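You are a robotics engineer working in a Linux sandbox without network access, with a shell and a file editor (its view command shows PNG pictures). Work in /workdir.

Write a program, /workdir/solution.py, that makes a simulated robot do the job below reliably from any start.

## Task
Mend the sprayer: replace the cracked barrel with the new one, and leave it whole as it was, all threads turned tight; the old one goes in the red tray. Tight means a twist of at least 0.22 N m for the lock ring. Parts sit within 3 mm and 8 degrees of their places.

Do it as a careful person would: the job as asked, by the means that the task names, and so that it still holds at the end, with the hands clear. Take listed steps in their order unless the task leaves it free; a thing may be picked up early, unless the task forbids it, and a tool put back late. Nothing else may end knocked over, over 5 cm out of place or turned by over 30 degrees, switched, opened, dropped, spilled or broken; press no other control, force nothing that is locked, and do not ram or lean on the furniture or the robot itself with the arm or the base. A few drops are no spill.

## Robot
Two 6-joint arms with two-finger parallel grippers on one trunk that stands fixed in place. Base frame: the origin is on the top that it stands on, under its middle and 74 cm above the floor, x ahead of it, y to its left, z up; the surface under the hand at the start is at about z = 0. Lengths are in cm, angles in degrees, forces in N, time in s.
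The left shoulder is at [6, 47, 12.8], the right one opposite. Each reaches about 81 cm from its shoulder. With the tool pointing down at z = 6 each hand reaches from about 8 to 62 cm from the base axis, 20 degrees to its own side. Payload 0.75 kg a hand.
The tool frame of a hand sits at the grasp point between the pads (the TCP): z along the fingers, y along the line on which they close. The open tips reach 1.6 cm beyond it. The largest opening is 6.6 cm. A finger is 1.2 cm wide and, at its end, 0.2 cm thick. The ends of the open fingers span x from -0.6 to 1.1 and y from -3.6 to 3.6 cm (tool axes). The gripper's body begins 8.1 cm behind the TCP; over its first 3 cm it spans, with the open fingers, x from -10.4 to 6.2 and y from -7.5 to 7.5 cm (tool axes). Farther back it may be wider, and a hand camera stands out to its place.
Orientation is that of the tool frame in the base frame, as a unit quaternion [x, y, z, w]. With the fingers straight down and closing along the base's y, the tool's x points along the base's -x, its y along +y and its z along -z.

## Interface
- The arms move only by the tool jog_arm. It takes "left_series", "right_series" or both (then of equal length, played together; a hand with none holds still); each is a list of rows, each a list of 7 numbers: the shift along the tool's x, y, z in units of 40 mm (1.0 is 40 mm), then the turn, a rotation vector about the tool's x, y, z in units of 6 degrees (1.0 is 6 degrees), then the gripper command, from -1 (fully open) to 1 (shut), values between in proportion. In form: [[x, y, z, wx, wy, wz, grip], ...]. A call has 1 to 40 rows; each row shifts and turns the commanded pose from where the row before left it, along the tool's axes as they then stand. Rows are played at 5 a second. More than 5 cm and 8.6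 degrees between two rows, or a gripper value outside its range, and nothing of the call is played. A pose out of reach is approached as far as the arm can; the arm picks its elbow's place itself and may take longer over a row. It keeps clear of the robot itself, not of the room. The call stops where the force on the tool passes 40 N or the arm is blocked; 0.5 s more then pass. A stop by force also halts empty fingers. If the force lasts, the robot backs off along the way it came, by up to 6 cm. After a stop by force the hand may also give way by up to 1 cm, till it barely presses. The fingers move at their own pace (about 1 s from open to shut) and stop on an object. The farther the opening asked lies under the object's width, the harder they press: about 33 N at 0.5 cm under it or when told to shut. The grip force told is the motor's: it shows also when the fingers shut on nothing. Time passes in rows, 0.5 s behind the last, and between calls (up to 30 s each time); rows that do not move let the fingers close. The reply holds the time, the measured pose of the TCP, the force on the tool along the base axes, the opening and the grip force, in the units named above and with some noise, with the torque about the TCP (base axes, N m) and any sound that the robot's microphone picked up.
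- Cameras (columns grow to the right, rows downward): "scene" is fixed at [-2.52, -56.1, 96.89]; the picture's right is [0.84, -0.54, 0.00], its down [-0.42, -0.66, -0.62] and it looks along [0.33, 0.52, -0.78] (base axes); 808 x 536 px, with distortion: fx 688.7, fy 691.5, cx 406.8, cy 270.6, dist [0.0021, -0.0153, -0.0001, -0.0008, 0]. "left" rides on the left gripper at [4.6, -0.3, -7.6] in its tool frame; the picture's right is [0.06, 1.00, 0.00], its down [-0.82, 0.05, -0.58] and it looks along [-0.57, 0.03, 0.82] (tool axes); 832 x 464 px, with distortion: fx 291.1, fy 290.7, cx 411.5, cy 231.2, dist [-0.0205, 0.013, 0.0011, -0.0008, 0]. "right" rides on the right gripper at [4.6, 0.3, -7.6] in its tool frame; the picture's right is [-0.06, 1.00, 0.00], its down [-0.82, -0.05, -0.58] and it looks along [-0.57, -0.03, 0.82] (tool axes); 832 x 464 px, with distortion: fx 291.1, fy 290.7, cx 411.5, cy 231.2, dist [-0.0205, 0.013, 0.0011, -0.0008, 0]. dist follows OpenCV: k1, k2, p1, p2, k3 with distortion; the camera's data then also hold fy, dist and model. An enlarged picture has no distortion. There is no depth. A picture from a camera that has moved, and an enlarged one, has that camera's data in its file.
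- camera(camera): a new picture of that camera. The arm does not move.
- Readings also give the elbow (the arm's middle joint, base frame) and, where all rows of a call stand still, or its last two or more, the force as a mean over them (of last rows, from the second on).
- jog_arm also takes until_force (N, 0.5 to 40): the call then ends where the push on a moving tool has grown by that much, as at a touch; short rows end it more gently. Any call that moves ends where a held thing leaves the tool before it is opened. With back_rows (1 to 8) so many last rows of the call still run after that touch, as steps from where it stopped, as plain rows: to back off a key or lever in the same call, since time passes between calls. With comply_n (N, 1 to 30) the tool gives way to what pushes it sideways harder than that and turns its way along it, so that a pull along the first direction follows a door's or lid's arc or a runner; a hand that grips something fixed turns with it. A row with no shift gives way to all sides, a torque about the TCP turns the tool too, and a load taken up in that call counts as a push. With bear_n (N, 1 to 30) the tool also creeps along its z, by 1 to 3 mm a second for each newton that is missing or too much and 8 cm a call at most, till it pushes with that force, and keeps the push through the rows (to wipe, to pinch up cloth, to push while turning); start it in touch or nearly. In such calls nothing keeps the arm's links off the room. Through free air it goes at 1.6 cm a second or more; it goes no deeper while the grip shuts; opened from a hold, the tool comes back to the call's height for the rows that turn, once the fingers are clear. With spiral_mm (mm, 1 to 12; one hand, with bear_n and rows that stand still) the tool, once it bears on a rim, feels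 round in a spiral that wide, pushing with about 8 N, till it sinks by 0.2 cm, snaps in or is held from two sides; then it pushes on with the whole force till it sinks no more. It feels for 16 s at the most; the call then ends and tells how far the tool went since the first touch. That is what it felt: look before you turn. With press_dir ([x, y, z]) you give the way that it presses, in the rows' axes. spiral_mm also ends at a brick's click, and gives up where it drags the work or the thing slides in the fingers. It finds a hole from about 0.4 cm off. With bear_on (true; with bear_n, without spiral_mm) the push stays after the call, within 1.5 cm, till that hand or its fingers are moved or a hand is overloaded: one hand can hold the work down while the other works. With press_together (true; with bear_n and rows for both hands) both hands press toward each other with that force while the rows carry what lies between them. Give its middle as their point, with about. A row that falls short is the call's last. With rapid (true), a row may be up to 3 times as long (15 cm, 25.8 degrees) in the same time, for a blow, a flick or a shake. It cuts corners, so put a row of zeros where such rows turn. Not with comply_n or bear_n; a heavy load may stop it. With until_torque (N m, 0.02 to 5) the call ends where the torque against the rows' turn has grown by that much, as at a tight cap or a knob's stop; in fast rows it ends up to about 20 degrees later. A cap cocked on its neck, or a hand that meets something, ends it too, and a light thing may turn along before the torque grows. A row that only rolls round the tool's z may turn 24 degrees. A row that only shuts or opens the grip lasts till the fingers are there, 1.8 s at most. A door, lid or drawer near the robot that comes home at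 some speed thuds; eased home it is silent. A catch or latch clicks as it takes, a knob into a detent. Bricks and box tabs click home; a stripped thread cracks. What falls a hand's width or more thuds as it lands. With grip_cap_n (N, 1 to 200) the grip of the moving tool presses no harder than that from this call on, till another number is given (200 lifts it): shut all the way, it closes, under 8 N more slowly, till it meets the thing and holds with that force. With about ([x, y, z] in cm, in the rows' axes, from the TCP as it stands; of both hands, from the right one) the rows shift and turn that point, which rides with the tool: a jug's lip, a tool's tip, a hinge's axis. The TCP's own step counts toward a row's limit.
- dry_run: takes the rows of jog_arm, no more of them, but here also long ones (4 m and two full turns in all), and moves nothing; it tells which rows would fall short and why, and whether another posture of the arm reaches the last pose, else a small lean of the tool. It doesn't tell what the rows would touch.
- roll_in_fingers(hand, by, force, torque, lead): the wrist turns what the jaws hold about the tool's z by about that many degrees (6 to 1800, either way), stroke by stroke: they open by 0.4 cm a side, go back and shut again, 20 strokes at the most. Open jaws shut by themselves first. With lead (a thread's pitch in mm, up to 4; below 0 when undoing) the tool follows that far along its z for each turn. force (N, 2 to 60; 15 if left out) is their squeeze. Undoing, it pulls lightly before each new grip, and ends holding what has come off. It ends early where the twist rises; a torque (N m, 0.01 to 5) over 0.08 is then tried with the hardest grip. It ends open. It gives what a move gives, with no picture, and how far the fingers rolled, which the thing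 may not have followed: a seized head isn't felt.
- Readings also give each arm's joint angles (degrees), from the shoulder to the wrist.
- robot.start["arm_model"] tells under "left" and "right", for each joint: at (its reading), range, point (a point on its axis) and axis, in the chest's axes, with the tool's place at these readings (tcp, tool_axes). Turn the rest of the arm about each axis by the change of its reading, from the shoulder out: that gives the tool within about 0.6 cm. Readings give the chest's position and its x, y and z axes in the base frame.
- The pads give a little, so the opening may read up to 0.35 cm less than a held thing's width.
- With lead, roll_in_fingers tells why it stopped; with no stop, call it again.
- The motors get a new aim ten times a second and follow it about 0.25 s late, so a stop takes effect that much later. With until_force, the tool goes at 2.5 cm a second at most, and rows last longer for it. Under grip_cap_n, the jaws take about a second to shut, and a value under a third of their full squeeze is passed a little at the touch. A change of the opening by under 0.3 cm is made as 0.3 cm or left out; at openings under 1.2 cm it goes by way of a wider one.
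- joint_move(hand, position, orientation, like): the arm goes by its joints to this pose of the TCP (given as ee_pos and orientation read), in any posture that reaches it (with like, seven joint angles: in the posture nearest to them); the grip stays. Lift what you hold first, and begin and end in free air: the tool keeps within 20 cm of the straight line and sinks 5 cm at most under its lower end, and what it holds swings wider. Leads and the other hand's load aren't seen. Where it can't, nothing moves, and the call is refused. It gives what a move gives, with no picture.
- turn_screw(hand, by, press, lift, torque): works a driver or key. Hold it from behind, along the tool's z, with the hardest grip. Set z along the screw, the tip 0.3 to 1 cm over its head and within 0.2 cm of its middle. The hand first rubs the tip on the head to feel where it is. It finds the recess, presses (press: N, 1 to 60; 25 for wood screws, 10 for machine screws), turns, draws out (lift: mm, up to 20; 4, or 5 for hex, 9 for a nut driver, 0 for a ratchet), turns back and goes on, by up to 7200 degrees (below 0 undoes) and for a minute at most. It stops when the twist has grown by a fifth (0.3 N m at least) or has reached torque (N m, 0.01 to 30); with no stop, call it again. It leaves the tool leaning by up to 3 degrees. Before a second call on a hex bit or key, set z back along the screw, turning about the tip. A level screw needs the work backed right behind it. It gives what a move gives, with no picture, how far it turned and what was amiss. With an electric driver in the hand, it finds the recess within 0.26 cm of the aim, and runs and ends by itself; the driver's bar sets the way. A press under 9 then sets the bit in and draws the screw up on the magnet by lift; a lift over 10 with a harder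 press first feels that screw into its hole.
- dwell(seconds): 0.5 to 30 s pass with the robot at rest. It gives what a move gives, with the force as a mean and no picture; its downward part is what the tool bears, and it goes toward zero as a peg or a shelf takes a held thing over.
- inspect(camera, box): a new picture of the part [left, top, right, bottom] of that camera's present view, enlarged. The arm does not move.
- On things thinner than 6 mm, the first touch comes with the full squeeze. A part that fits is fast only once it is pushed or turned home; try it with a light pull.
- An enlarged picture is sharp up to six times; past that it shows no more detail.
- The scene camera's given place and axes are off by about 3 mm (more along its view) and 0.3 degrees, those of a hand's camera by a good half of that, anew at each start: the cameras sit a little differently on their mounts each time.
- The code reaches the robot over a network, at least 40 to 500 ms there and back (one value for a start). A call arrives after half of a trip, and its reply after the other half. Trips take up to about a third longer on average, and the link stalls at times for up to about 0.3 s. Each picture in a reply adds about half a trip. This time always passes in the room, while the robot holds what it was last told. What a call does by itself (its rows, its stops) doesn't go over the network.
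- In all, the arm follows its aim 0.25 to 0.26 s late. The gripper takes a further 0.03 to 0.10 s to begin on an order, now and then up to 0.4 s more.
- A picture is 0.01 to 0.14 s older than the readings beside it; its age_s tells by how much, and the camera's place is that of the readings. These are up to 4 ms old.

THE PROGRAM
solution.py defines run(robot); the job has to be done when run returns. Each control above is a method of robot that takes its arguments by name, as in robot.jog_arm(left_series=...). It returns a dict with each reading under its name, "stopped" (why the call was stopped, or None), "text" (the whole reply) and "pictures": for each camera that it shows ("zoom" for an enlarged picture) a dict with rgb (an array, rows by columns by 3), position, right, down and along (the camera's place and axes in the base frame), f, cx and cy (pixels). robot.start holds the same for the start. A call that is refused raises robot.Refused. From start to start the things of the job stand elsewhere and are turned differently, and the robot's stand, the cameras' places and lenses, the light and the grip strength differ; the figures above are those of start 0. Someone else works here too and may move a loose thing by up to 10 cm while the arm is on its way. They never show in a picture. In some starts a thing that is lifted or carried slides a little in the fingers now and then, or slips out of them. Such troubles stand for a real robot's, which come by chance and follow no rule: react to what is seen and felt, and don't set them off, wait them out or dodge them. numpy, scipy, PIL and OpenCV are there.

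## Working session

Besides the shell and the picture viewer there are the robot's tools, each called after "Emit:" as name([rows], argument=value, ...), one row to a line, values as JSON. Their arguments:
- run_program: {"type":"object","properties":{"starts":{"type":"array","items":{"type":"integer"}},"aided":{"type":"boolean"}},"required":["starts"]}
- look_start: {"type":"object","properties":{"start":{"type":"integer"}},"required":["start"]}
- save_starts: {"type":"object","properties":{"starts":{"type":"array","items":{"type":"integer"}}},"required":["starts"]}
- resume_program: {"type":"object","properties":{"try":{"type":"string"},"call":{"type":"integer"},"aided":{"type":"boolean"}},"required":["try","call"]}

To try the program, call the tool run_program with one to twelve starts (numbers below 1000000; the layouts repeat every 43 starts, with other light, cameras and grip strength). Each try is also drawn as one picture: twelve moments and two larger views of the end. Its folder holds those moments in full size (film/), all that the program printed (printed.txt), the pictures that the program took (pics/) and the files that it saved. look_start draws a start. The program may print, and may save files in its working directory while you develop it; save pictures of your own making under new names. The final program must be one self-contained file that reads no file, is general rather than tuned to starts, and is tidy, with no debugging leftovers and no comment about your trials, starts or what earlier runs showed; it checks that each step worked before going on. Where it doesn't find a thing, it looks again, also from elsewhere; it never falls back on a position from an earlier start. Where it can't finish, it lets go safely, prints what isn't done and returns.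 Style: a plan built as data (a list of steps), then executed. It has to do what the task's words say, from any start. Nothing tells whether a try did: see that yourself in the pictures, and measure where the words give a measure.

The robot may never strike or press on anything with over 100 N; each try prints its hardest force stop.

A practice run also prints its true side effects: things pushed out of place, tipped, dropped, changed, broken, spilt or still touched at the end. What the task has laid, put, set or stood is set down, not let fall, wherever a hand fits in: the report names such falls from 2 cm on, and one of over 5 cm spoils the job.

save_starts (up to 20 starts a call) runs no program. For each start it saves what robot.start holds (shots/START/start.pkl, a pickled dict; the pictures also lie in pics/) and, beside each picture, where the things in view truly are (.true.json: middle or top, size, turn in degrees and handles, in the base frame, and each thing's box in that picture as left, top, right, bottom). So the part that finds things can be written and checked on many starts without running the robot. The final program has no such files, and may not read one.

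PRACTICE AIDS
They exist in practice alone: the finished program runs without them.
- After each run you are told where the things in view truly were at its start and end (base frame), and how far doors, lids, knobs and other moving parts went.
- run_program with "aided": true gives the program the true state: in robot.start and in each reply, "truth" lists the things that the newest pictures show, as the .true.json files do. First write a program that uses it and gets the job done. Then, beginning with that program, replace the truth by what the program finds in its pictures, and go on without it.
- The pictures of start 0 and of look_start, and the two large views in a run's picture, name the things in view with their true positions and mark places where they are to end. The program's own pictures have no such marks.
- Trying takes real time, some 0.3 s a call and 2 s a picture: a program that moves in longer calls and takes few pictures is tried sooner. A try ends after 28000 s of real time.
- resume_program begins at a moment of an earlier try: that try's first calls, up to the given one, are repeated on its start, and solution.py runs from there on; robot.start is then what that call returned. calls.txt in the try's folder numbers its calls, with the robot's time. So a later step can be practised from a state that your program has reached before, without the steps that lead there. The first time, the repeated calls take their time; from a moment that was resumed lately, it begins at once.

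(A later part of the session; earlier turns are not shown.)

View /workdir/tmp/a.png

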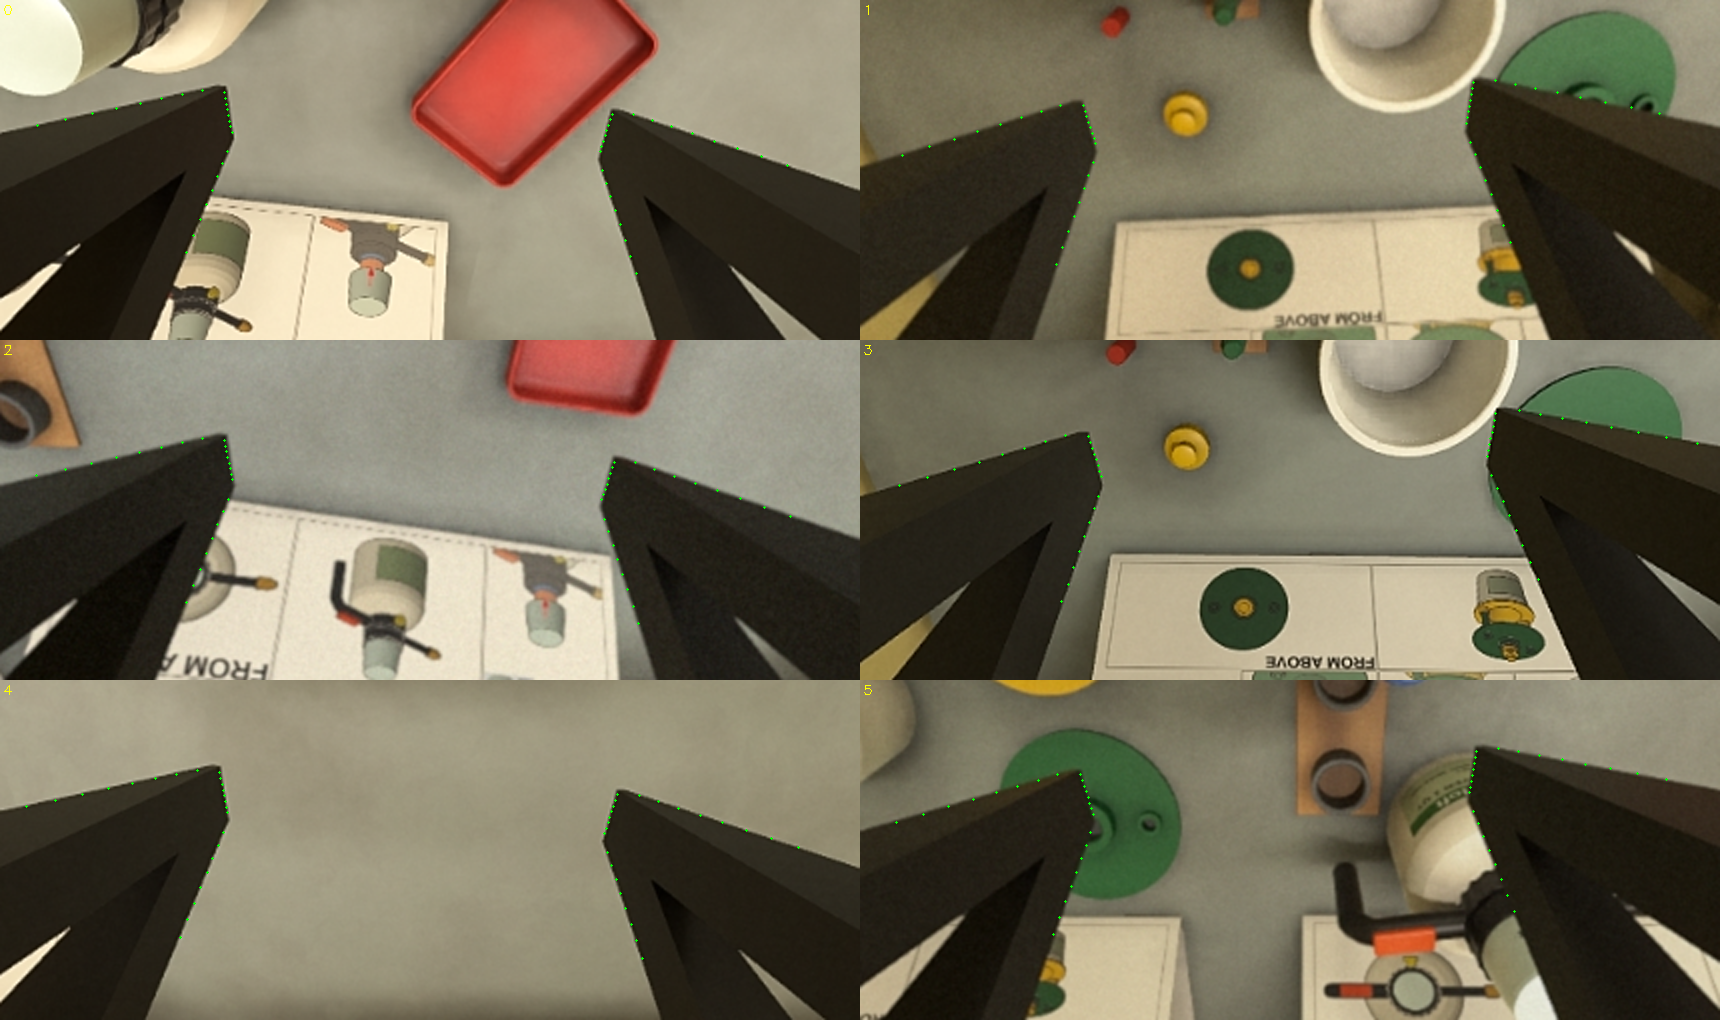

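```bash
cd /workdir && ls && wc -l src/*.py && cat src/a_geom.py src/b_shapes.py src/c_parts.py
```

```text
dev
pics
runs
shots
solution.py
src
start0
tmp
tools_sheet.py
  110 src/a_geom.py
   94 src/b_shapes.py
  103 src/c_parts.py
  201 src/d_vision.py
  119 src/e_kin.py
  123 src/f_bench.py
  164 src/g_arm.py
  184 src/h_rig.py
  145 src/i_handling.py
  296 src/j_job.py
 1539 total
import itertools

import cv2
import numpy as np
from scipy import ndimage
from scipy.spatial.distance import cdist
from scipy.spatial.transform import Rotation

UP = np.array([0.0, 0.0, 1.0])


# ---------------------------------------------------------------- geometry (cm, degrees)

def vec(*values):
    return np.array(values, float)


def unit(v):
    return v / (np.linalg.norm(v, axis=-1, keepdims=True) + 1e-12)


def length(v):
    return float(np.linalg.norm(v))


def wrap(angle):
    return (angle + 180.0) % 360.0 - 180.0


def turn(rotation_vector):
    return cv2.Rodrigues(np.radians(np.asarray(rotation_vector, float)))[0]


def turn_of(matrix):
    return Rotation.from_matrix(matrix).as_rotvec(degrees=True)


def spin(angle):
    return turn([0, 0, angle])


def bearing(v):
    return float(np.degrees(np.arctan2(v[1], v[0])))


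def angle_between(a, b):
    return float(np.degrees(np.arctan2(length(np.cross(a, b)), np.dot(a, b))))


def swing(a, b):
    """The shortest rotation that takes direction a to direction b."""
    return turn(unit(np.cross(a, b)) * angle_between(a, b))


class Pose:
    """A place and a set of axes. `a @ b` chains poses, `a(points)` maps points."""

    def __init__(self, p=(0, 0, 0), R=None):
        self.p = np.array(p, float)
        self.R = np.eye(3) if R is None else R

    def __call__(self, points):
        return np.asarray(points, float) @ self.R.T + self.p

    def __matmul__(self, other):
        return Pose(self(other.p), self.R @ other.R)

    def inverse(self):
        return Pose(-self.p @ self.R, self.R.T)

    def shifted(self, step):
        return Pose(self.p + step, self.R)

    def raised(self, height):
        return self.shifted(height * UP)

    def turned(self, angle):
        return Pose(self.p, self.R @ spin(angle))

    def backed(self, distance):
        return self.shifted(-distance * self.axis)

    def toward(self, other, share):
        return Pose(self.p + share * (other.p - self.p),
                    turn(share * turn_of(other.R @ self.R.T)) @ self.R)

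    def gap(self, other):
        return length(other.p - self.p), length(turn_of(other.R @ self.R.T))

    @property
    def axis(self):
        return self.R[:, 2]

    @property
    def yaw(self):
        return bearing(self.R[:, 0])

    @property
    def tilt(self):
        return angle_between(self.axis, UP)


def standing(x, y, yaw=0.0, z=0.0):
    return Pose((x, y, z), spin(yaw))


def pointing(heading, pitch=90.0, roll=0.0):
    """Tool axes with the fingers toward `heading`, `pitch` below level, the camera underneath."""
    return spin(heading) @ turn([0, pitch + 90, 0]) @ spin(roll)


# ---------------------------------------------------------------- the shapes of things

class Cone:
    """A solid of revolution from a to b, with a radius at each end."""

    def __init__(self, a, b, ra, rb, paint):
        a, b = vec(*a), vec(*b)
        self.frame = Pose(a, swing(UP, b - a) if length((b - a)[:2]) > 0 else np.eye(3))
        self.height, self.ra, self.rb, self.paint = length(b - a), ra, rb, paint
        self.slope = (rb - ra) / self.height

    def raised(self, height):
        a, b = self.frame.raised(height)([(0, 0, 0), (0, 0, self.height)])
        return Cone(a, b, self.ra, self.rb, self.paint)

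    def outline(self, eye, step):
        """Points on the two rims and on the sides as seen from `eye`, and the directions there."""
        points, along = [], []
        for z, radius in ((0.0, self.ra), (self.height, self.rb)):
            a = np.linspace(0, 2 * np.pi, max(8, int(2 * np.pi * radius / step)), endpoint=False)
            points.append(np.c_[radius * np.cos(a), radius * np.sin(a), z + 0 * a])
            along.append(np.c_[-np.sin(a), np.cos(a), 0 * a])
        e = (eye - self.frame.p) @ self.frame.R
        ratio = (self.ra + self.slope * e[2]) / (length(e[:2]) + 1e-9)
        if abs(ratio) < 1:
            count = max(1, int(self.height / step))
            z = (np.arange(count) + 0.5) * self.height / count
            for a in np.arctan2(e[1], e[0]) + np.arccos(ratio) * vec(-1, 1):
                out = vec(np.cos(a), np.sin(a), 0)
                points.append(np.outer(self.ra + self.slope * z, out) + np.outer(z, UP))
                along.append(np.tile(unit(self.slope * out + UP), (count, 1)))
        return self.frame(np.vstack(points)), np.vstack(along) @ self.frame.R.T

    def depth(self, eye, rays):
        """How far each ray runs from `eye` till it meets the solid."""
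        e, d = (eye - self.frame.p) @ self.frame.R, rays @ self.frame.R
        r, dr = self.ra - 0.005 + self.slope * e[2], self.slope * d[:, 2]
        a = d[:, 0] ** 2 + d[:, 1] ** 2 - dr ** 2
        b = d[:, :2] @ e[:2] - r * dr
        with np.errstate(invalid="ignore", divide="ignore"):
            side = (-b - np.sqrt(b * b - a * (e[:2] @ e[:2] - r * r))) / a
            z = e[2] + side * d[:, 2]
            best = np.where((side > 0) & (z >= 0) & (z <= self.height), side, np.inf)
            for z, radius in ((0.0, self.ra), (self.height, self.rb)):
                t = (z - e[2]) / d[:, 2]
                inside = np.hypot(e[0] + t * d[:, 0], e[1] + t * d[:, 1]) < radius - 0.005
                best = np.where(inside & (t > 0) & (t < best), t, best)
        return best

    def distance(self, points):
        q = (points - self.frame.p) @ self.frame.R
        z = np.clip(q[:, 2], 0, self.height)
        out = np.maximum(np.hypot(q[:, 0], q[:, 1]) - self.ra - self.slope * z, 0)
        return np.hypot(out, q[:, 2] - z)


class Block:
    """A box between two corners."""

    def __init__(self, low, high, paint):
        self.low, self.high, self.paint = vec(*low), vec(*high), paint

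    def outline(self, eye, step):
        points, along = [], []
        for k, direction in enumerate(np.eye(3)):
            size = self.high[k] - self.low[k]
            run = np.arange(step / 2, max(size, step), step).clip(0, size)
            for corner in itertools.product(*zip(self.low, self.high)):
                if corner[k] == self.low[k]:
                    points.append(vec(*corner) + np.outer(run, direction))
                    along.append(np.tile(direction, (len(run), 1)))
        return np.vstack(points), np.vstack(along)

    def depth(self, eye, rays):
        with np.errstate(invalid="ignore", divide="ignore"):
            a, b = (self.low + 0.005 - eye) / rays, (self.high - 0.005 - eye) / rays
        enter, leave = np.minimum(a, b).max(axis=1), np.maximum(a, b).min(axis=1)
        return np.where((enter > 0) & (enter < leave), enter, np.inf)

    def distance(self, points):
        return np.linalg.norm(points - points.clip(self.low, self.high), axis=1)


def lathe(paint, *profile):
    """Upright cones through (height, radius) pairs; two pairs at one height make a step."""
    return [Cone((0, 0, z0), (0, 0, z1), r0, r1, paint)
            for (z0, r0), (z1, r1) in zip(profile, profile[1:]) if z1 > z0]


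def distance_to(shape, pose, points):
    local = (points - pose.p) @ pose.R
    return np.min([solid.distance(local) for solid in shape], axis=0)


PAINTS = {  # tones (see View), counted from the table's
    "table": (0.0, 0.0, 0.0),
    "cream": (0.08, 0.05, -0.08),
    "frosted": (0.04, -0.02, -0.05),
    "black": (-0.47, 0.04, -0.02),
    "orange": (-0.06, 0.72, -0.38),
    "yellow": (0.0, 0.1, -1.0),
    "brass": (-0.16, 0.27, -0.8),
    "blue": (-0.28, -0.3, 0.42),
    "brown": (-0.33, 0.26, -0.36),
    "maroon": (-0.4, 0.3, 0.0),
    "red": (-0.18, 0.9, 0.0),
}
PAINT_NAMES = list(PAINTS)
PAINT_TONES = np.array(list(PAINTS.values()))


class Thing:
    """Something on the table. Its shape stands on the origin of its own frame."""

    def __init__(self, name, shape, paint, height, radius, yaws=(0,)):
        self.name, self.shape, self.paint, self.yaws = name, shape, paint, yaws
        self.height, self.radius, self.middle = height, radius, height / 2 * UP

    def ways_to_rest(self, x, y):
        return [standing(x, y, yaw) for yaw in self.yaws]


class Part(Thing):
    """A round part of the pump. `seat` is the height of its foot in the sprayer, `mouth` that of
    the rim it goes past. `holds` gives, for each lean of the fingers from its axis, the height
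    at which they take it. `width` is the opening read when it is held."""

    def __init__(self, name, shape, paint, height, seat, mouth, holds, width, squeeze):
        super().__init__(name, shape, paint, height, max(solid.ra for solid in shape))
        self.seat, self.mouth, self.holds, self.width, self.squeeze = seat, mouth, holds, width, squeeze
        ends = min(0.7 * self.radius, height / 2)
        self.balls = np.array([(0, 0, z, self.radius) for z in np.linspace(ends, height - ends, 4)])

    def grasp(self, lean=0, roll=0):
        """The tool's pose in the part's frame."""
        R = pointing(0, 90 - lean, roll)
        return Pose(self.holds[lean] * UP - 0.8 * R[:, 2], R)

    def resting(self, x, y, tilt=0.0, yaw=0.0):
        """On the table with its middle over (x, y): upright, lying (tilt 90) or upside down."""
        R = spin(yaw) @ turn([0, tilt, 0])
        level = (self.radius + self.width / 2) / 2 if abs(tilt) == 90 else self.height / 2
        return Pose(vec(x, y, level) - R @ self.middle, R)

    def ways_to_rest(self, x, y):
        lying = [self.resting(x, y, 90, yaw) for yaw in np.arange(0, 360, 22.5)]
        return [self.resting(x, y), self.resting(x, y, 180)] + lying


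def barrel(name, paint):
    shape = (lathe("maroon", (0, 1.45), (0.3, 1.45))
             + lathe(paint, (0.3, 1.44), (8.55, 1.44), (8.55, 1.95), (8.85, 1.95), (8.85, 1.5), (10.6, 1.5))
             + lathe("black", (10.6, 1.08), (10.62, 1.08)))
    holds = {0: 9.9, 15: 10.0, 25: 10.1, 45: 5.0, 55: 5.2, 65: 5.5, 75: 5.8, 125: 5.0}
    return Part(name, shape, paint, 10.6, seat=7.3, mouth=15.8, holds=holds, width=2.75, squeeze=200)


OLD_BARREL = barrel("cracked barrel", "brown")
NEW_BARREL = barrel("new barrel", "blue")
RING = Part("lock ring", lathe("black", (0, 2.72), (1.8, 2.72), (1.8, 2.05), (2.6, 2.05)), "black", 2.6,
            seat=14.6, mouth=17.9, holds={0: 1.25, 35: 1.2, 55: 1.2, 125: 1.0, 145: 1.0},
            width=5.25, squeeze=200)
PLUNGER = Part("plunger",
               lathe("orange", (0, 1.05), (0.65, 1.05)) + lathe("cream", (0.65, 0.47), (7.1, 0.47))
               + lathe("orange", (7.1, 1.42), (8.65, 1.42), (9.0, 1.27)), "orange", 9.0,
               seat=10.9, mouth=17.9, holds={0: 7.95, 45: 8.0, 55: 8.0, 65: 8.0, 75: 8.0, 125: 7.9},
               width=2.68, squeeze=200)
CUP = Part("dosing cup", lathe("frosted", (0, 2.5), (4.1, 2.19)), "frosted", 4.1,
           seat=16.5, mouth=19.9, holds={0: 1.9, 35: 2.0, 45: 2.0, 55: 2.0, 125: 2.0, 135: 2.0},
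           width=4.65, squeeze=10)
ASSEMBLED = [OLD_BARREL, RING, PLUNGER, CUP]

# The sprayer's handle points along its x.
HANDLE_BAR = vec(8.85, 0.0, 9.3)
HANDLE = [
    Cone((2.6, 0, 13.55), (7.65, 0, 13.55), 0.8, 0.8, "black"),
    Cone((7.65, 0, 13.45), (8.75, 0, 12.25), 0.8, 0.8, "black"),
    Cone((8.85, 0, 6.0), (8.85, 0, 12.25), 0.8, 0.8, "black"),
]
BODY = (lathe("black", (0, 4.9), (0.65, 4.9))
        + lathe("cream", (0.65, 5.3), (9.4, 5.3), (10.6, 5.03), (11.6, 3.9), (12.5, 2.6))
        + lathe("black", (12.5, 2.83), (14.4, 2.83), (14.4, 2.1), (15.8, 2.1))
        + [Block((4.56, -0.7, 14.3), (7.86, 0.7, 14.76), "orange"),
           Cone((-2.6, 0, 13.55), (-7.6, 0, 13.55), 0.51, 0.51, "black"),
           Cone((-7.6, 0, 13.55), (-8.9, 0, 13.55), 0.64, 0.64, "brass"),
           Cone((-8.9, 0, 13.55), (-9.75, 0, 13.55), 0.64, 0.23, "brass"),
           Cone((0, -2.7, 13.5), (0, -3.5, 13.5), 0.45, 0.45, "yellow"),
           Cone((0, -3.5, 13.5), (0, -3.9, 13.5), 0.72, 0.72, "yellow")])
SPRAYER = Thing("sprayer", BODY + HANDLE, "black", 24.0, 5.3, yaws=range(0, 360, 20))
TRAY = Thing("red tray",
             [Block((-5, -6, 0), (5, 6, 2.4), "red"), Block((-3.5, -7.5, 0), (3.5, 7.5, 2.4), "red")]
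             + [Cone((x, y, 0), (x, y, 2.4), 1.5, 1.5, "red") for x in (-3.5, 3.5) for y in (-6, 6)],
             "red", 2.4, 5.0, yaws=range(0, 180, 15))
TRAY_FLOOR = 0.4
HANDLE_WIDTH = 1.4
THREAD_PITCH, THREAD_TURN = 0.3, 720
```

```bash
cd /workdir && cat src/d_vision.py src/e_kin.py
```

```text
# ---------------------------------------------------------------- seeing

class View:
    """A picture with its camera. Colours are kept as tones: brightness, redness and blueness
    on a log scale, so that steps between two paints depend little on the light."""

    def __init__(self, picture, correction=Pose()):
        axes = np.array([picture["right"], picture["down"], picture["along"]], float).T
        self.pose = correction @ Pose(picture["position"], Rotation.from_matrix(axes).as_matrix())
        self.focus = vec(picture["f"], picture.get("fy", picture["f"]))
        self.centre = vec(picture["cx"], picture["cy"])
        self.lens = np.array(picture.get("dist", np.zeros(5)), float)
        self.rgb = np.asarray(picture["rgb"])
        self.size = vec(self.rgb.shape[1], self.rgb.shape[0])
        self.blocked_at = np.full(self.rgb.shape[:2], 1e3, np.float32)
        smooth = cv2.GaussianBlur(self.rgb.astype(np.float32), (0, 0), 0.9)
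        r, g, b = cv2.split(np.log(smooth + 14))
        self.tones = cv2.merge([0.45 * np.log(smooth.mean(axis=2) + 14), r - g, b - g])

    def bend(self, flat):
        k1, k2, p1, p2, k3 = self.lens
        x, y = flat[..., 0], flat[..., 1]
        rr = np.minimum(x * x + y * y, 4.0)
        gain = 1 + rr * (k1 + rr * (k2 + rr * k3))
        return np.stack([x * gain + 2 * p1 * x * y + p2 * (rr + 2 * x * x),
                         y * gain + 2 * p2 * x * y + p1 * (rr + 2 * y * y)], axis=-1)

    def project(self, points):
        q = (np.asarray(points, float) - self.pose.p) @ self.pose.R
        flat = (q[..., :2] / np.maximum(q[..., 2:], 0.05)).clip(-4, 4)
        return self.bend(flat) * self.focus + self.centre

    def rays(self, pixels):
        bent = (np.asarray(pixels, float) - self.centre) / self.focus
        flat = bent
        for _ in range(4 if self.lens.any() else 0):
            flat = flat + 0.9 * (bent - self.bend(flat))
        return unit(np.concatenate([flat, np.ones_like(flat[..., :1])], axis=-1) @ self.pose.R.T)

    def scale(self, point):
        """Pixels to the centimetre at that point."""
        return self.focus[0] / max((point - self.pose.p) @ self.pose.axis, 1.0)

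    def shows(self, points):
        """Which points are in the picture and not behind the robot."""
        pixels = self.project(points)
        inside = ((pixels > 2) & (pixels < self.size - 3)).all(axis=-1)
        at = np.where(inside[..., None], pixels, 0).astype(int)
        return inside & (np.linalg.norm(points - self.pose.p, axis=-1) < self.blocked_at[at[..., 1], at[..., 0]])

    def sample(self, pixels):
        """Tones at a table of pixels (rows, columns, 2)."""
        return cv2.remap(self.tones, pixels.astype(np.float32), None, cv2.INTER_LINEAR,
                         borderMode=cv2.BORDER_REPLICATE)

    def block_by_balls(self, balls):
        ranges = np.linalg.norm(balls[:, :3] - self.pose.p, axis=1)
        for k in np.argsort(-ranges):
            centre, radius = balls[k, :3], balls[k, 3]
            if (centre - self.pose.p) @ self.pose.axis > 2 * radius:
                cv2.circle(self.blocked_at, self.project(centre).astype(int).tolist(),
                           int(radius * self.scale(centre)) + 1, float(ranges[k] + radius), -1)

    def block_by_hull(self, points):
        hull = cv2.convexHull(self.project(points).astype(np.int32))
        cv2.fillConvexPoly(self.blocked_at, hull, 0.0)
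        cv2.polylines(self.blocked_at, [hull], True, 0.0, int(0.025 * self.focus[0]))


def cast(placed, eye, rays):
    """Depth and paint of what each ray meets first, among (shape, pose) pairs."""
    nearest, paints = np.full(len(rays), np.inf), np.zeros(len(rays), int)
    for shape, pose in placed:
        start, directions = (eye - pose.p) @ pose.R, rays @ pose.R
        for solid in shape:
            depths = solid.depth(start, directions)
            paints[depths < nearest] = PAINT_NAMES.index(solid.paint)
            nearest = np.minimum(nearest, depths)
    return nearest, paints


class Edges:
    """Where a shape at a pose would show a step of colour in a view, and what step.
    `others` are placed shapes that may hide it or lie behind it."""

    def __init__(self, view, shape, pose, others=(), step=0.25):
        eye, own = view.pose.p, [(shape, pose)]
        outlines = [solid.outline((eye - pose.p) @ pose.R, step) for solid in shape]
        points, along = (np.vstack(column) for column in zip(*outlines))
        world = pose(points)
        reach = np.linalg.norm(world - eye, axis=1)
        front = cast(own, eye, unit(world - eye))[0] > reach - 0.06
        points, along, world, reach = points[front], along[front], world[front], reach[front]
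        pixels = view.project(world)
        normals = unit(view.project(world + 0.01 * along @ pose.R.T) - pixels)[:, ::-1] * (-1, 1)
        aside = max(1.5, 0.08 * view.scale(pose.p))
        rays = view.rays(np.vstack([pixels + aside * normals, pixels - aside * normals]))
        depths, paints = (a.reshape(2, -1) for a in cast(own, eye, rays))
        self.possible = max(1, int((paints[0] != paints[1]).sum()))
        other_depths, other_paints = (a.reshape(2, -1) for a in cast(others, eye, rays))
        paints = np.where(np.isinf(depths), other_paints, paints)
        keep = (paints[0] != paints[1]) & (other_depths > reach - 0.5).all(axis=0) & view.shows(world)
        self.points, self.pixels, self.normals = points[keep], pixels[keep], normals[keep]
        change = PAINT_TONES[paints[0, keep]] - PAINT_TONES[paints[1, keep]]
        self.strength = np.linalg.norm(change, axis=1).clip(0.1, 0.6)
        self.either_way = self.strength < 0.15
        self.change = unit(change)

    def __len__(self):
        return len(self.points)

    @property
    def share(self):
        return min(1.0, len(self) / self.possible)

    def match(self, difference):
        """How well tone differences (edges, cases, 3) agree with the steps that are expected."""
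        along = np.einsum("eck,ek->ec", difference, self.change)
        size = np.linalg.norm(difference, axis=2)
        return np.where(self.either_way[:, None], size, 2 * along - size) / self.strength[:, None]

    def best_shift(self, view, radius):
        """The shift of the whole outline, within `radius` pixels, that fits the picture best."""
        gap = max(1.5, radius / 9)
        line = gap * np.arange(-int(radius / gap + 0.01), int(radius / gap + 0.01) + 1)
        shifts = np.stack(np.meshgrid(line, line), axis=-1).reshape(-1, 2)
        at, out = self.pixels[:, None] + shifts, (gap + 0.5) * self.normals[:, None]
        match = (2 * self.match(view.sample(at + out) - view.sample(at - out))).clip(0, 1)
        scores = np.average(match, axis=0, weights=self.strength)
        return shifts[scores.argmax()], float(scores.max())

    def offsets(self, view, radius, width):
        """For each point, how far along its normal the likeliest step lies, and how clear it is."""
        gap = width / 3
        count = int(radius / gap) + 1
        line = np.arange(-count - 3, count + 4) * gap
        tones = view.sample(self.pixels[:, None] + line[:, None] * self.normals[:, None])
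        line = line[3:-3]
        broad = self.match(tones[:, 6:] - tones[:, :-6])
        sharp = self.match(tones[:, 4:-2] - tones[:, 2:-4])
        liking = np.sqrt(broad.clip(0, 1) * sharp.clip(0, None)) * np.exp(-0.5 * (line / radius) ** 2)
        best = liking[:, 1:-1].argmax(axis=1) + 1
        rows = np.arange(len(self))
        before, peak, after = (sharp[rows, best + k] for k in (-1, 0, 1))
        nudge = (0.5 * (after - before) / np.maximum(2 * peak - before - after, 1e-6)).clip(-1, 1)
        return line[best] + gap * nudge, (2.5 * broad[rows, best]).clip(0, 1)


class Fit:
    """A pose found in a picture: `share` of the outline is in sight, `quality` of that is borne out."""

    def __init__(self, pose, quality=0.0, share=0.0):
        self.pose, self.quality, self.share = pose, quality, share
        self.merit = quality * min(1.0, 0.4 + share)

    def __bool__(self):
        return self.merit > 0.5 and self.share > 0.3


def fit_outline(view, shape, guess, pivot, freedom, radius, others=()):
    """Draw a shape's outline onto the picture's edges, from a guess that may be `radius` off.
    `freedom` is how far the guess is trusted: level shift, height, tilt and yaw about `pivot`."""
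    level, height, tilt, yaw = freedom
    trust = np.diag(1 / vec(level, level, height, tilt, tilt, yaw) ** 2)

    def posed(x):
        R = turn(x[3:])
        return Pose(pivot + x[:3] + R @ (guess.p - pivot), R @ guess.R)

    x = np.zeros(6)
    stages = [("shift", radius)] + [("shift", radius / 3)] * (radius > 2) + [("draw", r) for r in (3, 2, 1.4, 1)]
    for kind, reach in stages:
        edges = Edges(view, shape, posed(x), others)
        if len(edges) < 12:
            return Fit(posed(x))
        scale = view.scale(posed(x)(edges.points).mean(axis=0))
        tight = max(1.2, 0.07 * scale)
        if kind == "shift":
            shift = edges.best_shift(view, reach * scale)[0]
            offsets, clear = edges.normals @ shift, np.ones(len(edges))
            noise, softnesses = 0.15 * reach * scale, [1e3]
        else:
            offsets, clear = edges.offsets(view, 2 * reach * tight, max(1.5, 0.05 * scale))
            noise, softnesses = 0.5 * reach * tight, np.geomspace(2, 0.7, 5) * reach * tight
        goals = edges.pixels + offsets[:, None] * edges.normals

        def misses(x):
            return ((goals - view.project(posed(x)(edges.points))) * edges.normals).sum(axis=1)

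        miss = misses(x)
        slope = np.array([(miss - misses(x + 0.01 * e)) / 0.01 for e in np.eye(6)]).T
        for round_, softness in enumerate(softnesses):
            left = miss - slope @ change if round_ else miss
            weight = clear / (1 + (left / softness) ** 2) ** 2 * 30 / len(edges) / noise ** 2
            change = np.linalg.solve(slope.T @ (weight[:, None] * slope) + trust,
                                     slope.T @ (weight * miss) - trust @ x)
        x = x + change
    borne = clear * (np.abs(misses(x)) < 1.3 * tight)
    return Fit(posed(x), float(np.average(borne, weights=edges.strength + 0.2)), edges.share)


# ---------------------------------------------------------------- the robot's build

SHOULDERS = {"left": vec(6, 47, 12.8), "right": vec(6, -47, 12.8)}
MIRRORS = {"left": vec(-1, 1, 1, -1, 1, -1), "right": np.ones(6)}
UPPER_ARM, FOREARM, HAND, ELBOW_BEND = 30.59, 30.0, 19.98, 11.25
JOINT_LOW, JOINT_HIGH = vec(-120, -95, 26, -165, -98, -168), vec(120, 64, 165, 165, 120, 168)
OPEN = 6.6
CAMERA_PLACE = vec(4.6, 0, -7.6)

# Balls (x, y, z, radius) that cover the gripper, in its tool frame; a finger's y counts from its pad.
FINGER_BALLS = np.array([(0.1, 0.2, 1.1, 0.6), (0, 0.4, -0.2, 0.85), (0, 0.8, -1.8, 1.15),
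                         (0, 1.3, -3.7, 1.6), (0, 2.0, -6.2, 2.2)])
PALM_BALLS = np.array([(4.4, 0, -8.8, 1.9), (-8.0, 0, -10.4, 3.0), (-4.5, 0, -11.5, 2.4), (0, 0, -14.0, 3.6),
                       (0, 0, -18.0, 3.6)] + [(0, y, -10.4, 3.2) for y in (-4.8, 0, 4.8)])
# What a finger and its mount hide from the hand's camera.
FINGER_HULLS = [np.array([(0.7, 0, 1.6), (-0.6, 0, 1.6), (0.7, 0.2, 1.6), (1.45, 3.0, -3.6),
                          (-2.0, 0.5, -6.5), (-2.0, 3.0, -6.5)]),
                np.array([(1.85, 1.8, -3.8), (1.85, 6.5, -3.8), (-2.0, 1.8, -6.5), (-2.0, 7.0, -6.5)])]
# The camera post between the arms, and the arms' feet.
TRUNK = [Cone((0, 0, 0), (0, 0, 9.5), 5.3, 4.2, "black"), Cone((0, 0, 8), (-16.5, 0, 56.5), 3.0, 3.0, "black"),
         Cone((-15.5, 0, 56), (-12.5, 0, 73), 4.0, 8.0, "black")]
for _foot in SHOULDERS.values():
    TRUNK += [Cone(_foot * (1, 1, 0), _foot * (1, 1, 0.7), 11.5, 5.0, "black"),
              Block(_foot * (1, 1, 0) - (21, 5.5, 0), _foot * (1, 1, 0) + (0, 5.5, 4.5), "black")]


def about(axis, angles):
    """Rotations about y (axis 1) or z (axis 2), one for each angle."""
    i, j = (axis + 1) % 3, (axis + 2) % 3
    R = np.tile(np.eye(3), (len(angles), 1, 1))
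    R[:, i, i] = R[:, j, j] = np.cos(np.radians(angles))
    R[:, j, i] = np.sin(np.radians(angles))
    R[:, i, j] = -R[:, j, i]
    return R


def links(side, postures):
    """Top of the upper arm, elbow, wrist, TCP and tool axes for rows of six joint angles."""
    q = np.atleast_2d(postures).T
    swung = about(2, q[0])
    top = SHOULDERS[side] + UPPER_ARM * (swung @ about(1, q[1]))[:, :, 2]
    elbow = SHOULDERS[side] + UPPER_ARM * (swung @ about(1, q[1] + ELBOW_BEND))[:, :, 2]
    forearm = swung @ about(1, q[1] + q[2])
    wrist = elbow + FOREARM * forearm[:, :, 2]
    axes = forearm @ about(2, q[3]) @ about(1, q[4]) @ about(2, q[5])
    return top, elbow, wrist, wrist + HAND * axes[:, :, 2], axes


def tool_at(side, posture):
    tcp, axes = links(side, posture)[3:]
    return Pose(tcp[0], axes[0])


def posture_for(side, tool, near=None):
    """Joint angles that reach a pose, or None. Of the wrist's two ways it takes the one
    with the forearm rolled least, or the one nearest to `near`."""
    wrist = tool.p - HAND * tool.axis - SHOULDERS[side]
    cosine = (wrist @ wrist - UPPER_ARM ** 2 - FOREARM ** 2) / (2 * UPPER_ARM * FOREARM)
    if abs(cosine) > 1:
        return None
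    bend = np.arccos(cosine)
    lean = (np.arctan2(length(wrist[:2]), wrist[2])
            - np.arctan2(FOREARM * np.sin(bend), UPPER_ARM + FOREARM * np.cos(bend)))
    arm = vec(bearing(wrist), np.degrees(lean) - ELBOW_BEND, np.degrees(bend) + ELBOW_BEND)
    M = (spin(arm[0]) @ turn([0, arm[1] + arm[2], 0])).T @ tool.R
    hand = vec(bearing(M[:, 2]), np.degrees(np.arccos(np.clip(M[2, 2], -1, 1))), bearing(M[2] * (-1, 1, 0)))
    if abs(wrap(hand[0] - (0 if near is None else near[3]))) > 90:
        hand = wrap(hand * (1, -1, 1) + (180, 0, 180))
    posture = np.r_[arm, hand]
    return posture if (posture > JOINT_LOW).all() and (posture < JOINT_HIGH).all() else None


def postures_for(side, tools):
    """The postures through a row of poses, or None if one is out of reach or near the wrist's dead point."""
    postures = []
    for tool in tools:
        posture = posture_for(side, tool, postures[-1] if postures else None)
        if posture is None or abs(posture[4]) < 18 or postures and posture[4] * postures[0][4] < 0:
            return None
        postures.append(posture)
    return np.array(postures)


def strain(postures):
    """How near a row of postures comes to the joints' limits, and how twisted it is."""
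    margins = np.minimum(postures - JOINT_LOW, JOINT_HIGH - postures)
    return float(((15 - margins).clip(0).sum(axis=1) / 10 + np.abs(postures[:, 3:6:2]).sum(axis=1) / 300).max())


def lifted(side, posture, height, drawn_in):
    """A posture with the hand at least so high, and drawn toward the shoulder as far as that takes."""
    tool = tool_at(side, posture)
    inward = unit((SHOULDERS[side] - tool.p) * (1, 1, 0))
    for distance in range(drawn_in, 32, 2):
        found = posture_for(side, tool.raised(max(0, height - tool.p[2])).shifted(distance * inward), posture)
        if found is not None:
            return found
    return posture


def between(a, b):
    """Postures on the straight line from one to another, about 2 cm of the tool's way apart."""
    return np.linspace(a, b, int(np.abs((b - a) / (2.5, 2.5, 3, 6, 6, 10)).max()) + 2)


def arm_balls(side, postures, opening, load=()):
    """Balls that cover the arm in each posture: the fingers first, then the load, then the rest."""
    top, elbow, wrist, tcp, axes = links(side, postures)
    finger = FINGER_BALLS + (0, opening / 2, 0, 0)
    local = np.vstack([finger, finger * (1, -1, 1, 1), np.reshape(load, (-1, 4)), PALM_BALLS])
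    hand = tcp[:, None] + local[:, :3] @ axes.transpose(0, 2, 1)
    shares = np.linspace(0, 1, 7)[None, :, None]
    forearm = wrist[:, None] + shares * (elbow - wrist)[:, None]
    upper = top[:, None] + shares * (SHOULDERS[side] - top)[:, None]
    centres = np.concatenate([hand, forearm, upper], axis=1)
    radii = np.r_[local[:, 3], 3.6, 4.4, 4.4, 3.8, 3.8, 4.4, 5.4, 4.6, [3.6] * 6]
    return np.concatenate([centres, np.broadcast_to(radii[:, None], centres.shape[:2] + (1,))], axis=2)
```

```bash
cd /workdir && cat src/f_bench.py src/g_arm.py
```

```text
# ---------------------------------------------------------------- what is known of the table

CORNER = vec(-10, -75, 0)
GRID = CORNER + np.stack(np.meshgrid(np.arange(86), np.arange(151), [0], indexing="ij"), axis=-1)[:, :, 0]
GRID_X, GRID_Y = GRID[..., 0], GRID[..., 1]
TABLE_TOP = (GRID_X > -7) & (GRID_X < 61) & (GRID_Y > -68)
UNSEEN, BARE, CLUTTER, WHITE = range(4)
GROUND_HEIGHTS = vec(2.5, 0.0, 4.4, 9.0)
LEAFLET_SLOPE, LEAFLET_HEIGHT, HEADROOM = 1.8, 27.5, 42


def cells(points):
    """Indices of the grid cells under some points."""
    at = np.rint(np.asarray(points)[..., :2] - CORNER[:2]).astype(int)
    return at[..., 0].clip(0, GRID.shape[0] - 1), at[..., 1].clip(0, GRID.shape[1] - 1)


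def best(fits, count=1):
    return sorted(fits, key=lambda fit: -fit.merit)[:count]


class Bench:
    """The places of the things of the job, the heights of the parts `fitted` in the sprayer, and a map
    of whatever else is on the table. Behind `back`, past the farthest thing, leaflets may lean."""

    def __init__(self):
        self.places = {}
        self.fitted = {part: part.seat for part in ASSEMBLED}
        self.charts = {"scene": np.zeros(GRID_X.shape, int), "hand": np.zeros(GRID_X.shape, int)}
        self.back = 35.0
        self.redraw()

    def shape(self, thing):
        if thing is SPRAYER:
            return SPRAYER.shape + [solid.raised(height) for part, height in self.fitted.items() for solid in part.shape]
        return thing.shape

    def placed(self, *but):
        return [(self.shape(thing), pose) for thing, pose in self.places.items() if thing not in but]

    def note(self, thing, pose):
        self.places[thing] = pose
        far = pose(thing.middle)[0] + thing.radius + 2.5
        if far > self.back + 0.5:
            self.back = far
            self.redraw()

    def open_ground(self, view):
        """The cells that a view shows from high enough, with no known thing before them."""
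        rays = unit(GRID - view.pose.p)
        covered = np.isfinite(cast(self.placed() + [(TRUNK, Pose())], view.pose.p, rays.reshape(-1, 3))[0])
        covered = ndimage.binary_dilation(covered.reshape(GRID_X.shape), np.ones((3, 3)), 2)
        return view.shows(GRID) & (rays[..., 2] < -0.45) & ~covered

    def table_tone(self, view):
        """The tones of the bare table in a view, or None if too little of it shows."""
        middle = self.open_ground(view) & TABLE_TOP & (GRID_X < self.back) & (GRID_Y > -30)
        return np.median(view.sample(view.project(GRID))[middle], axis=0) if middle.sum() > 80 else None

    def chart(self, view, source):
        table = self.table_tone(view)
        if table is None:
            return
        bright, red, blue = np.moveaxis(cv2.medianBlur(view.sample(view.project(GRID)) - table, 3), -1, 0)
        tint = np.hypot(red, blue)
        white = (tint < 0.25) & (bright > 0.02) & (bright + 2 * red > 0.11)
        bare = (tint < 0.06) & (bright > -0.3) & ~white
        solid = ndimage.binary_opening(~bare, np.ones((2, 2)))
        seen = self.open_ground(view)
        self.charts[source][seen] = np.where(solid, np.where(white, WHITE, CLUTTER), BARE)[seen]
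        self.redraw()

    def redraw(self):
        self.ground = np.where(self.charts["scene"] != UNSEEN, self.charts["scene"], self.charts["hand"])
        self.ground[(self.ground == WHITE) & (GRID_X > self.back)] = CLUTTER
        heights = np.maximum(GROUND_HEIGHTS[self.ground], (LEAFLET_SLOPE * (GRID_X - self.back)).clip(0, LEAFLET_HEIGHT))
        heights[~TABLE_TOP & (GRID_X > 0)] = HEADROOM
        self.room = ndimage.distance_transform_edt(np.arange(HEADROOM) + 0.5 > heights[..., None]) - 0.5
        usable = TABLE_TOP & (GRID_X <= self.back)
        self.bare_within = ndimage.distance_transform_edt(usable & (self.ground == BARE))
        self.free_within = ndimage.distance_transform_edt(usable & (self.ground <= BARE))

    def distances(self, points, but=()):
        """How far each point is from the known things and the robot's trunk."""
        flat = points.reshape(-1, 3)
        each = [distance_to(shape, pose, flat) for shape, pose in self.placed(*but) + [(TRUNK, Pose())]]
        return np.min(each, axis=0).reshape(points.shape[:-1])

    def room_at(self, points):
        """How far each point is from the table and from what is only charted."""
        at = np.moveaxis(points - CORNER - 0.5 * UP, -1, 0)
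        return np.minimum(ndimage.map_coordinates(self.room, at, order=1, mode="nearest"), points[..., 2])

    def hunt(self, view, thing):
        """Search a whole view for a thing: where its colour shows, in every way that it can rest."""
        shape, others, table = self.shape(thing), self.placed(thing), self.table_tone(view)
        if table is None:
            return Fit(Pose())
        paint, spots = vec(*PAINTS[thing.paint]), []
        for height in {thing.ways_to_rest(0, 0)[k](thing.middle)[2] for k in (0, -1)}:
            tones = view.sample(view.project(GRID + height * UP)) - table
            alike = np.linalg.norm((tones - paint) * (0.7, 1, 1), axis=2) < 0.1 + 0.35 * length(paint)
            alike &= np.linalg.norm(tones - cv2.blur(tones, (25, 25)), axis=2) > 0.08
            alike &= view.shows(GRID + height * UP) & TABLE_TOP & (GRID_X < 54)
            mass = cv2.GaussianBlur(alike.astype(np.float32), (0, 0), 2.0)
            peaks = np.argwhere((mass == ndimage.maximum_filter(mass, 5)) & (mass > 0.07))
            spots += [(mass[i, j], height, GRID[i, j]) for i, j in peaks]

        def trial(pose):
            edges = Edges(view, shape, pose, others, step=0.6)
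            if len(edges) < 10:
                return Fit(pose)
            return Fit(pose, edges.best_shift(view, 4.0 * view.scale(pose(thing.middle)))[1], edges.share)

        choices = [[pose for pose in thing.ways_to_rest(*spot[:2]) if abs(pose(thing.middle)[2] - height) < 0.1]
                   for _, height, spot in sorted(spots, key=lambda case: -case[0])[:40]]
        choices.sort(key=lambda poses: -max(trial(pose).merit for pose in poses[::5]))
        trials = best([trial(pose) for poses in choices[:6] for pose in poses], 6)
        fits = [fit_outline(view, shape, fit.pose, fit.pose(thing.middle), (4, 0.4, 1.5, 15), 4.0, others)
                for fit in trials]
        return best(fits + [Fit(Pose())])[0]


# ---------------------------------------------------------------- moving an arm

JOINT_DOUBT = vec(0.6, 0.6, 0.8, 1.5, 1.5, 3.5)
FAST, BRISK, SLOW, CREEP = 4.0, 2.5, 1.2, 0.4  # cm a row


class Trouble(Exception):
    """Something didn't go as meant."""


class Arm:
    """One arm. Its joints are truly off their readings by `errors`, which it learns from what its
    camera sees; all poses given to it and by it are true ones. `hold` is the pose of `load`
    in the tool's axes."""

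    def __init__(self, robot, side, readings):
        self.robot, self.side, self.readings = robot, side, readings
        self.shoulder = SHOULDERS[side]
        self.errors, self.doubt = np.zeros(6), np.diag(JOINT_DOUBT ** 2)
        self.opening = OPEN
        self.load, self.hold = None, None

    def read(self, name):
        return self.readings[f"{self.side}_{name}"]

    @property
    def posture(self):
        return np.delete(self.read("joint angles"), 2) * MIRRORS[self.side] + self.errors

    @property
    def pose_as_read(self):
        return Pose(self.read("ee_pos"), Rotation.from_quat(self.read("orientation")).as_matrix())

    @property
    def pose(self):
        return self.pose_as_read @ self.error_in(self.posture)

    @property
    def twist(self):
        """The torque that the hand feels against a positive roll."""
        return -float(np.dot(self.read("moment"), self.pose.axis))

    def error_in(self, posture):
        return tool_at(self.side, posture - self.errors).inverse() @ tool_at(self.side, posture)

    def reach_to(self, points):
        return np.linalg.norm((points - self.shoulder)[..., :2], axis=-1)

    def balls(self, postures, opening=None):
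        load = []
        if isinstance(self.load, Part):
            load = np.c_[self.hold(self.load.balls[:, :3]), self.load.balls[:, 3]]
        opening = self.read("grip_width") if opening is None else opening
        return arm_balls(self.side, postures, opening, load)

    def learn(self, seen, true, doubts):
        """Correct the joint errors by a pose that was seen and is known within `doubts`.
        Returns the change that this makes to everything that the hand's camera saw."""
        def offset(a, b):
            return np.r_[b.p - a.p, turn_of(b.R @ a.R.T)]

        before, posture = self.pose, self.posture
        relative = tool_at(self.side, posture).inverse() @ seen
        slope = np.array([offset(seen, tool_at(self.side, posture + e) @ relative) for e in np.eye(6)]).T
        doubt = self.doubt + np.diag((0.15 * JOINT_DOUBT) ** 2)
        gain = doubt @ slope.T @ np.linalg.inv(slope @ doubt @ slope.T + np.diag(np.square(doubts)))
        self.errors = self.errors + gain @ offset(seen, true)
        self.doubt = doubt - gain @ slope @ doubt
        return self.pose @ before.inverse()

    def call(self, control, **arguments):
        try:
            reply = getattr(self.robot, control)(**arguments)
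        except self.robot.Refused as refusal:
            raise Trouble(f"a move of the {self.side} arm was refused: {refusal}")
        self.readings.update(reply)
        return reply["stopped"]

    def jog(self, steps, **options):
        """Play steps (shift and turn, in the tool's axes). Returns whether a stop that was asked for came."""
        grip = 1 - 2 * self.opening / OPEN
        rows = [[*map(float, np.divide(step, (4, 4, 4, 6, 6, 6))), grip] for step in steps]
        for first in range(0, len(rows), 40):
            stopped = self.call("jog_arm", **{f"{self.side}_series": rows[first:first + 40]}, **options)
            if stopped and "until_torque" in options and "torque" in stopped:
                return True
            if stopped:
                raise Trouble(f"the {self.side} arm was stopped: {stopped}")
        return False

    def glide(self, path, pace):
        """Go through poses (as they would be read), easing in and out."""
        efforts = np.cumsum([0] + [max(shift / pace, angle / 7.5, 1e-4) for shift, angle in map(Pose.gap, path, path[1:])])
        count = int(efforts[-1] + 2.6) if efforts[-1] > 0.5 else 1
        speeds = np.minimum(1, 0.4 * np.minimum(np.arange(count) + 1, count - np.arange(count)))
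        marks = np.interp(efforts[-1] * np.cumsum(speeds) / speeds.sum(), efforts, np.arange(len(path)))
        poses = path[:1] + [path[int(mark)].toward(path[int(np.ceil(mark))], mark % 1) for mark in marks]
        steps = [a.inverse() @ b for a, b in zip(poses, poses[1:])]
        self.jog([np.r_[step.p, turn_of(step.R)] for step in steps])

    def move(self, goal, pace=SLOW):
        """Go straight to a pose nearby."""
        posture = posture_for(self.side, goal, self.posture)
        self.glide([self.pose_as_read, goal @ self.error_in(self.posture if posture is None else posture).inverse()], pace)

    def settle(self, goal, within, pace=SLOW, tries=6):
        """Go to a pose, and go on correcting till the soft joints have got there."""
        for _ in range(tries):
            shift, angle = self.pose.gap(goal)
            if shift < within and angle < 0.4 + 4 * within:
                return
            self.move(goal, pace)

    def follow(self, corners, pace):
        """Go by straight lines between postures. Where the wrist passes its dead point, rows won't do."""
        path = []
        for a, b in zip(corners, corners[1:]):
            if a[4] * b[4] > 0 and min(abs(a[4]), abs(b[4])) > 12:
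                path += [tool_at(self.side, posture - self.errors) for posture in between(a, b)]
                continue
            if path:
                self.glide(path, pace)
            path, aim = [], tool_at(self.side, b - self.errors).raised(0.8)
            stopped = self.call("joint_move", hand=self.side, position=aim.p.tolist(),
                                orientation=Rotation.from_matrix(aim.R).as_quat().tolist(),
                                like=np.insert((b - self.errors) * MIRRORS[self.side], 2, 0).tolist())
            if stopped:
                raise Trouble(f"the {self.side} arm was stopped: {stopped}")
        if path:
            self.glide(path, pace)

    def roll(self, angle, rate=20.0, **options):
        count = max(1, int(np.ceil(abs(angle) / rate)))
        return self.jog([(0, 0, 0, 0, 0, angle / count)] * count, **options)

    def sink(self, depth, stride=0.5):
        """Go down by `depth` unless something bears the hand. Returns None if nothing did,
        else how far the arm's aim has run ahead of the hand, which is what makes it press."""
        floor, owed = self.pose.p[2] - depth, 0.0
        while self.pose.p[2] > floor + 0.05:
            height = self.pose.p[2]
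            step = min(stride, max(height - floor, 0.4))
            self.move(self.pose.raised(-step), max(CREEP, step / 3))
            gone = height - self.pose.p[2]
            owed += step - gone
            if owed > 0.8 and gone < 0.4 * step:
                return owed
        return None

    def ease(self, owed):
        self.move(self.pose.raised(owed))

    def open(self, opening=OPEN):
        self.opening = opening
        self.jog([np.zeros(6)])

    def shut(self, force):
        self.opening = 0.0
        self.jog([np.zeros(6)] * 2, grip_cap_n=force)

    def grips(self, width):
        return abs(self.read("grip_width") - width) < 0.3
```

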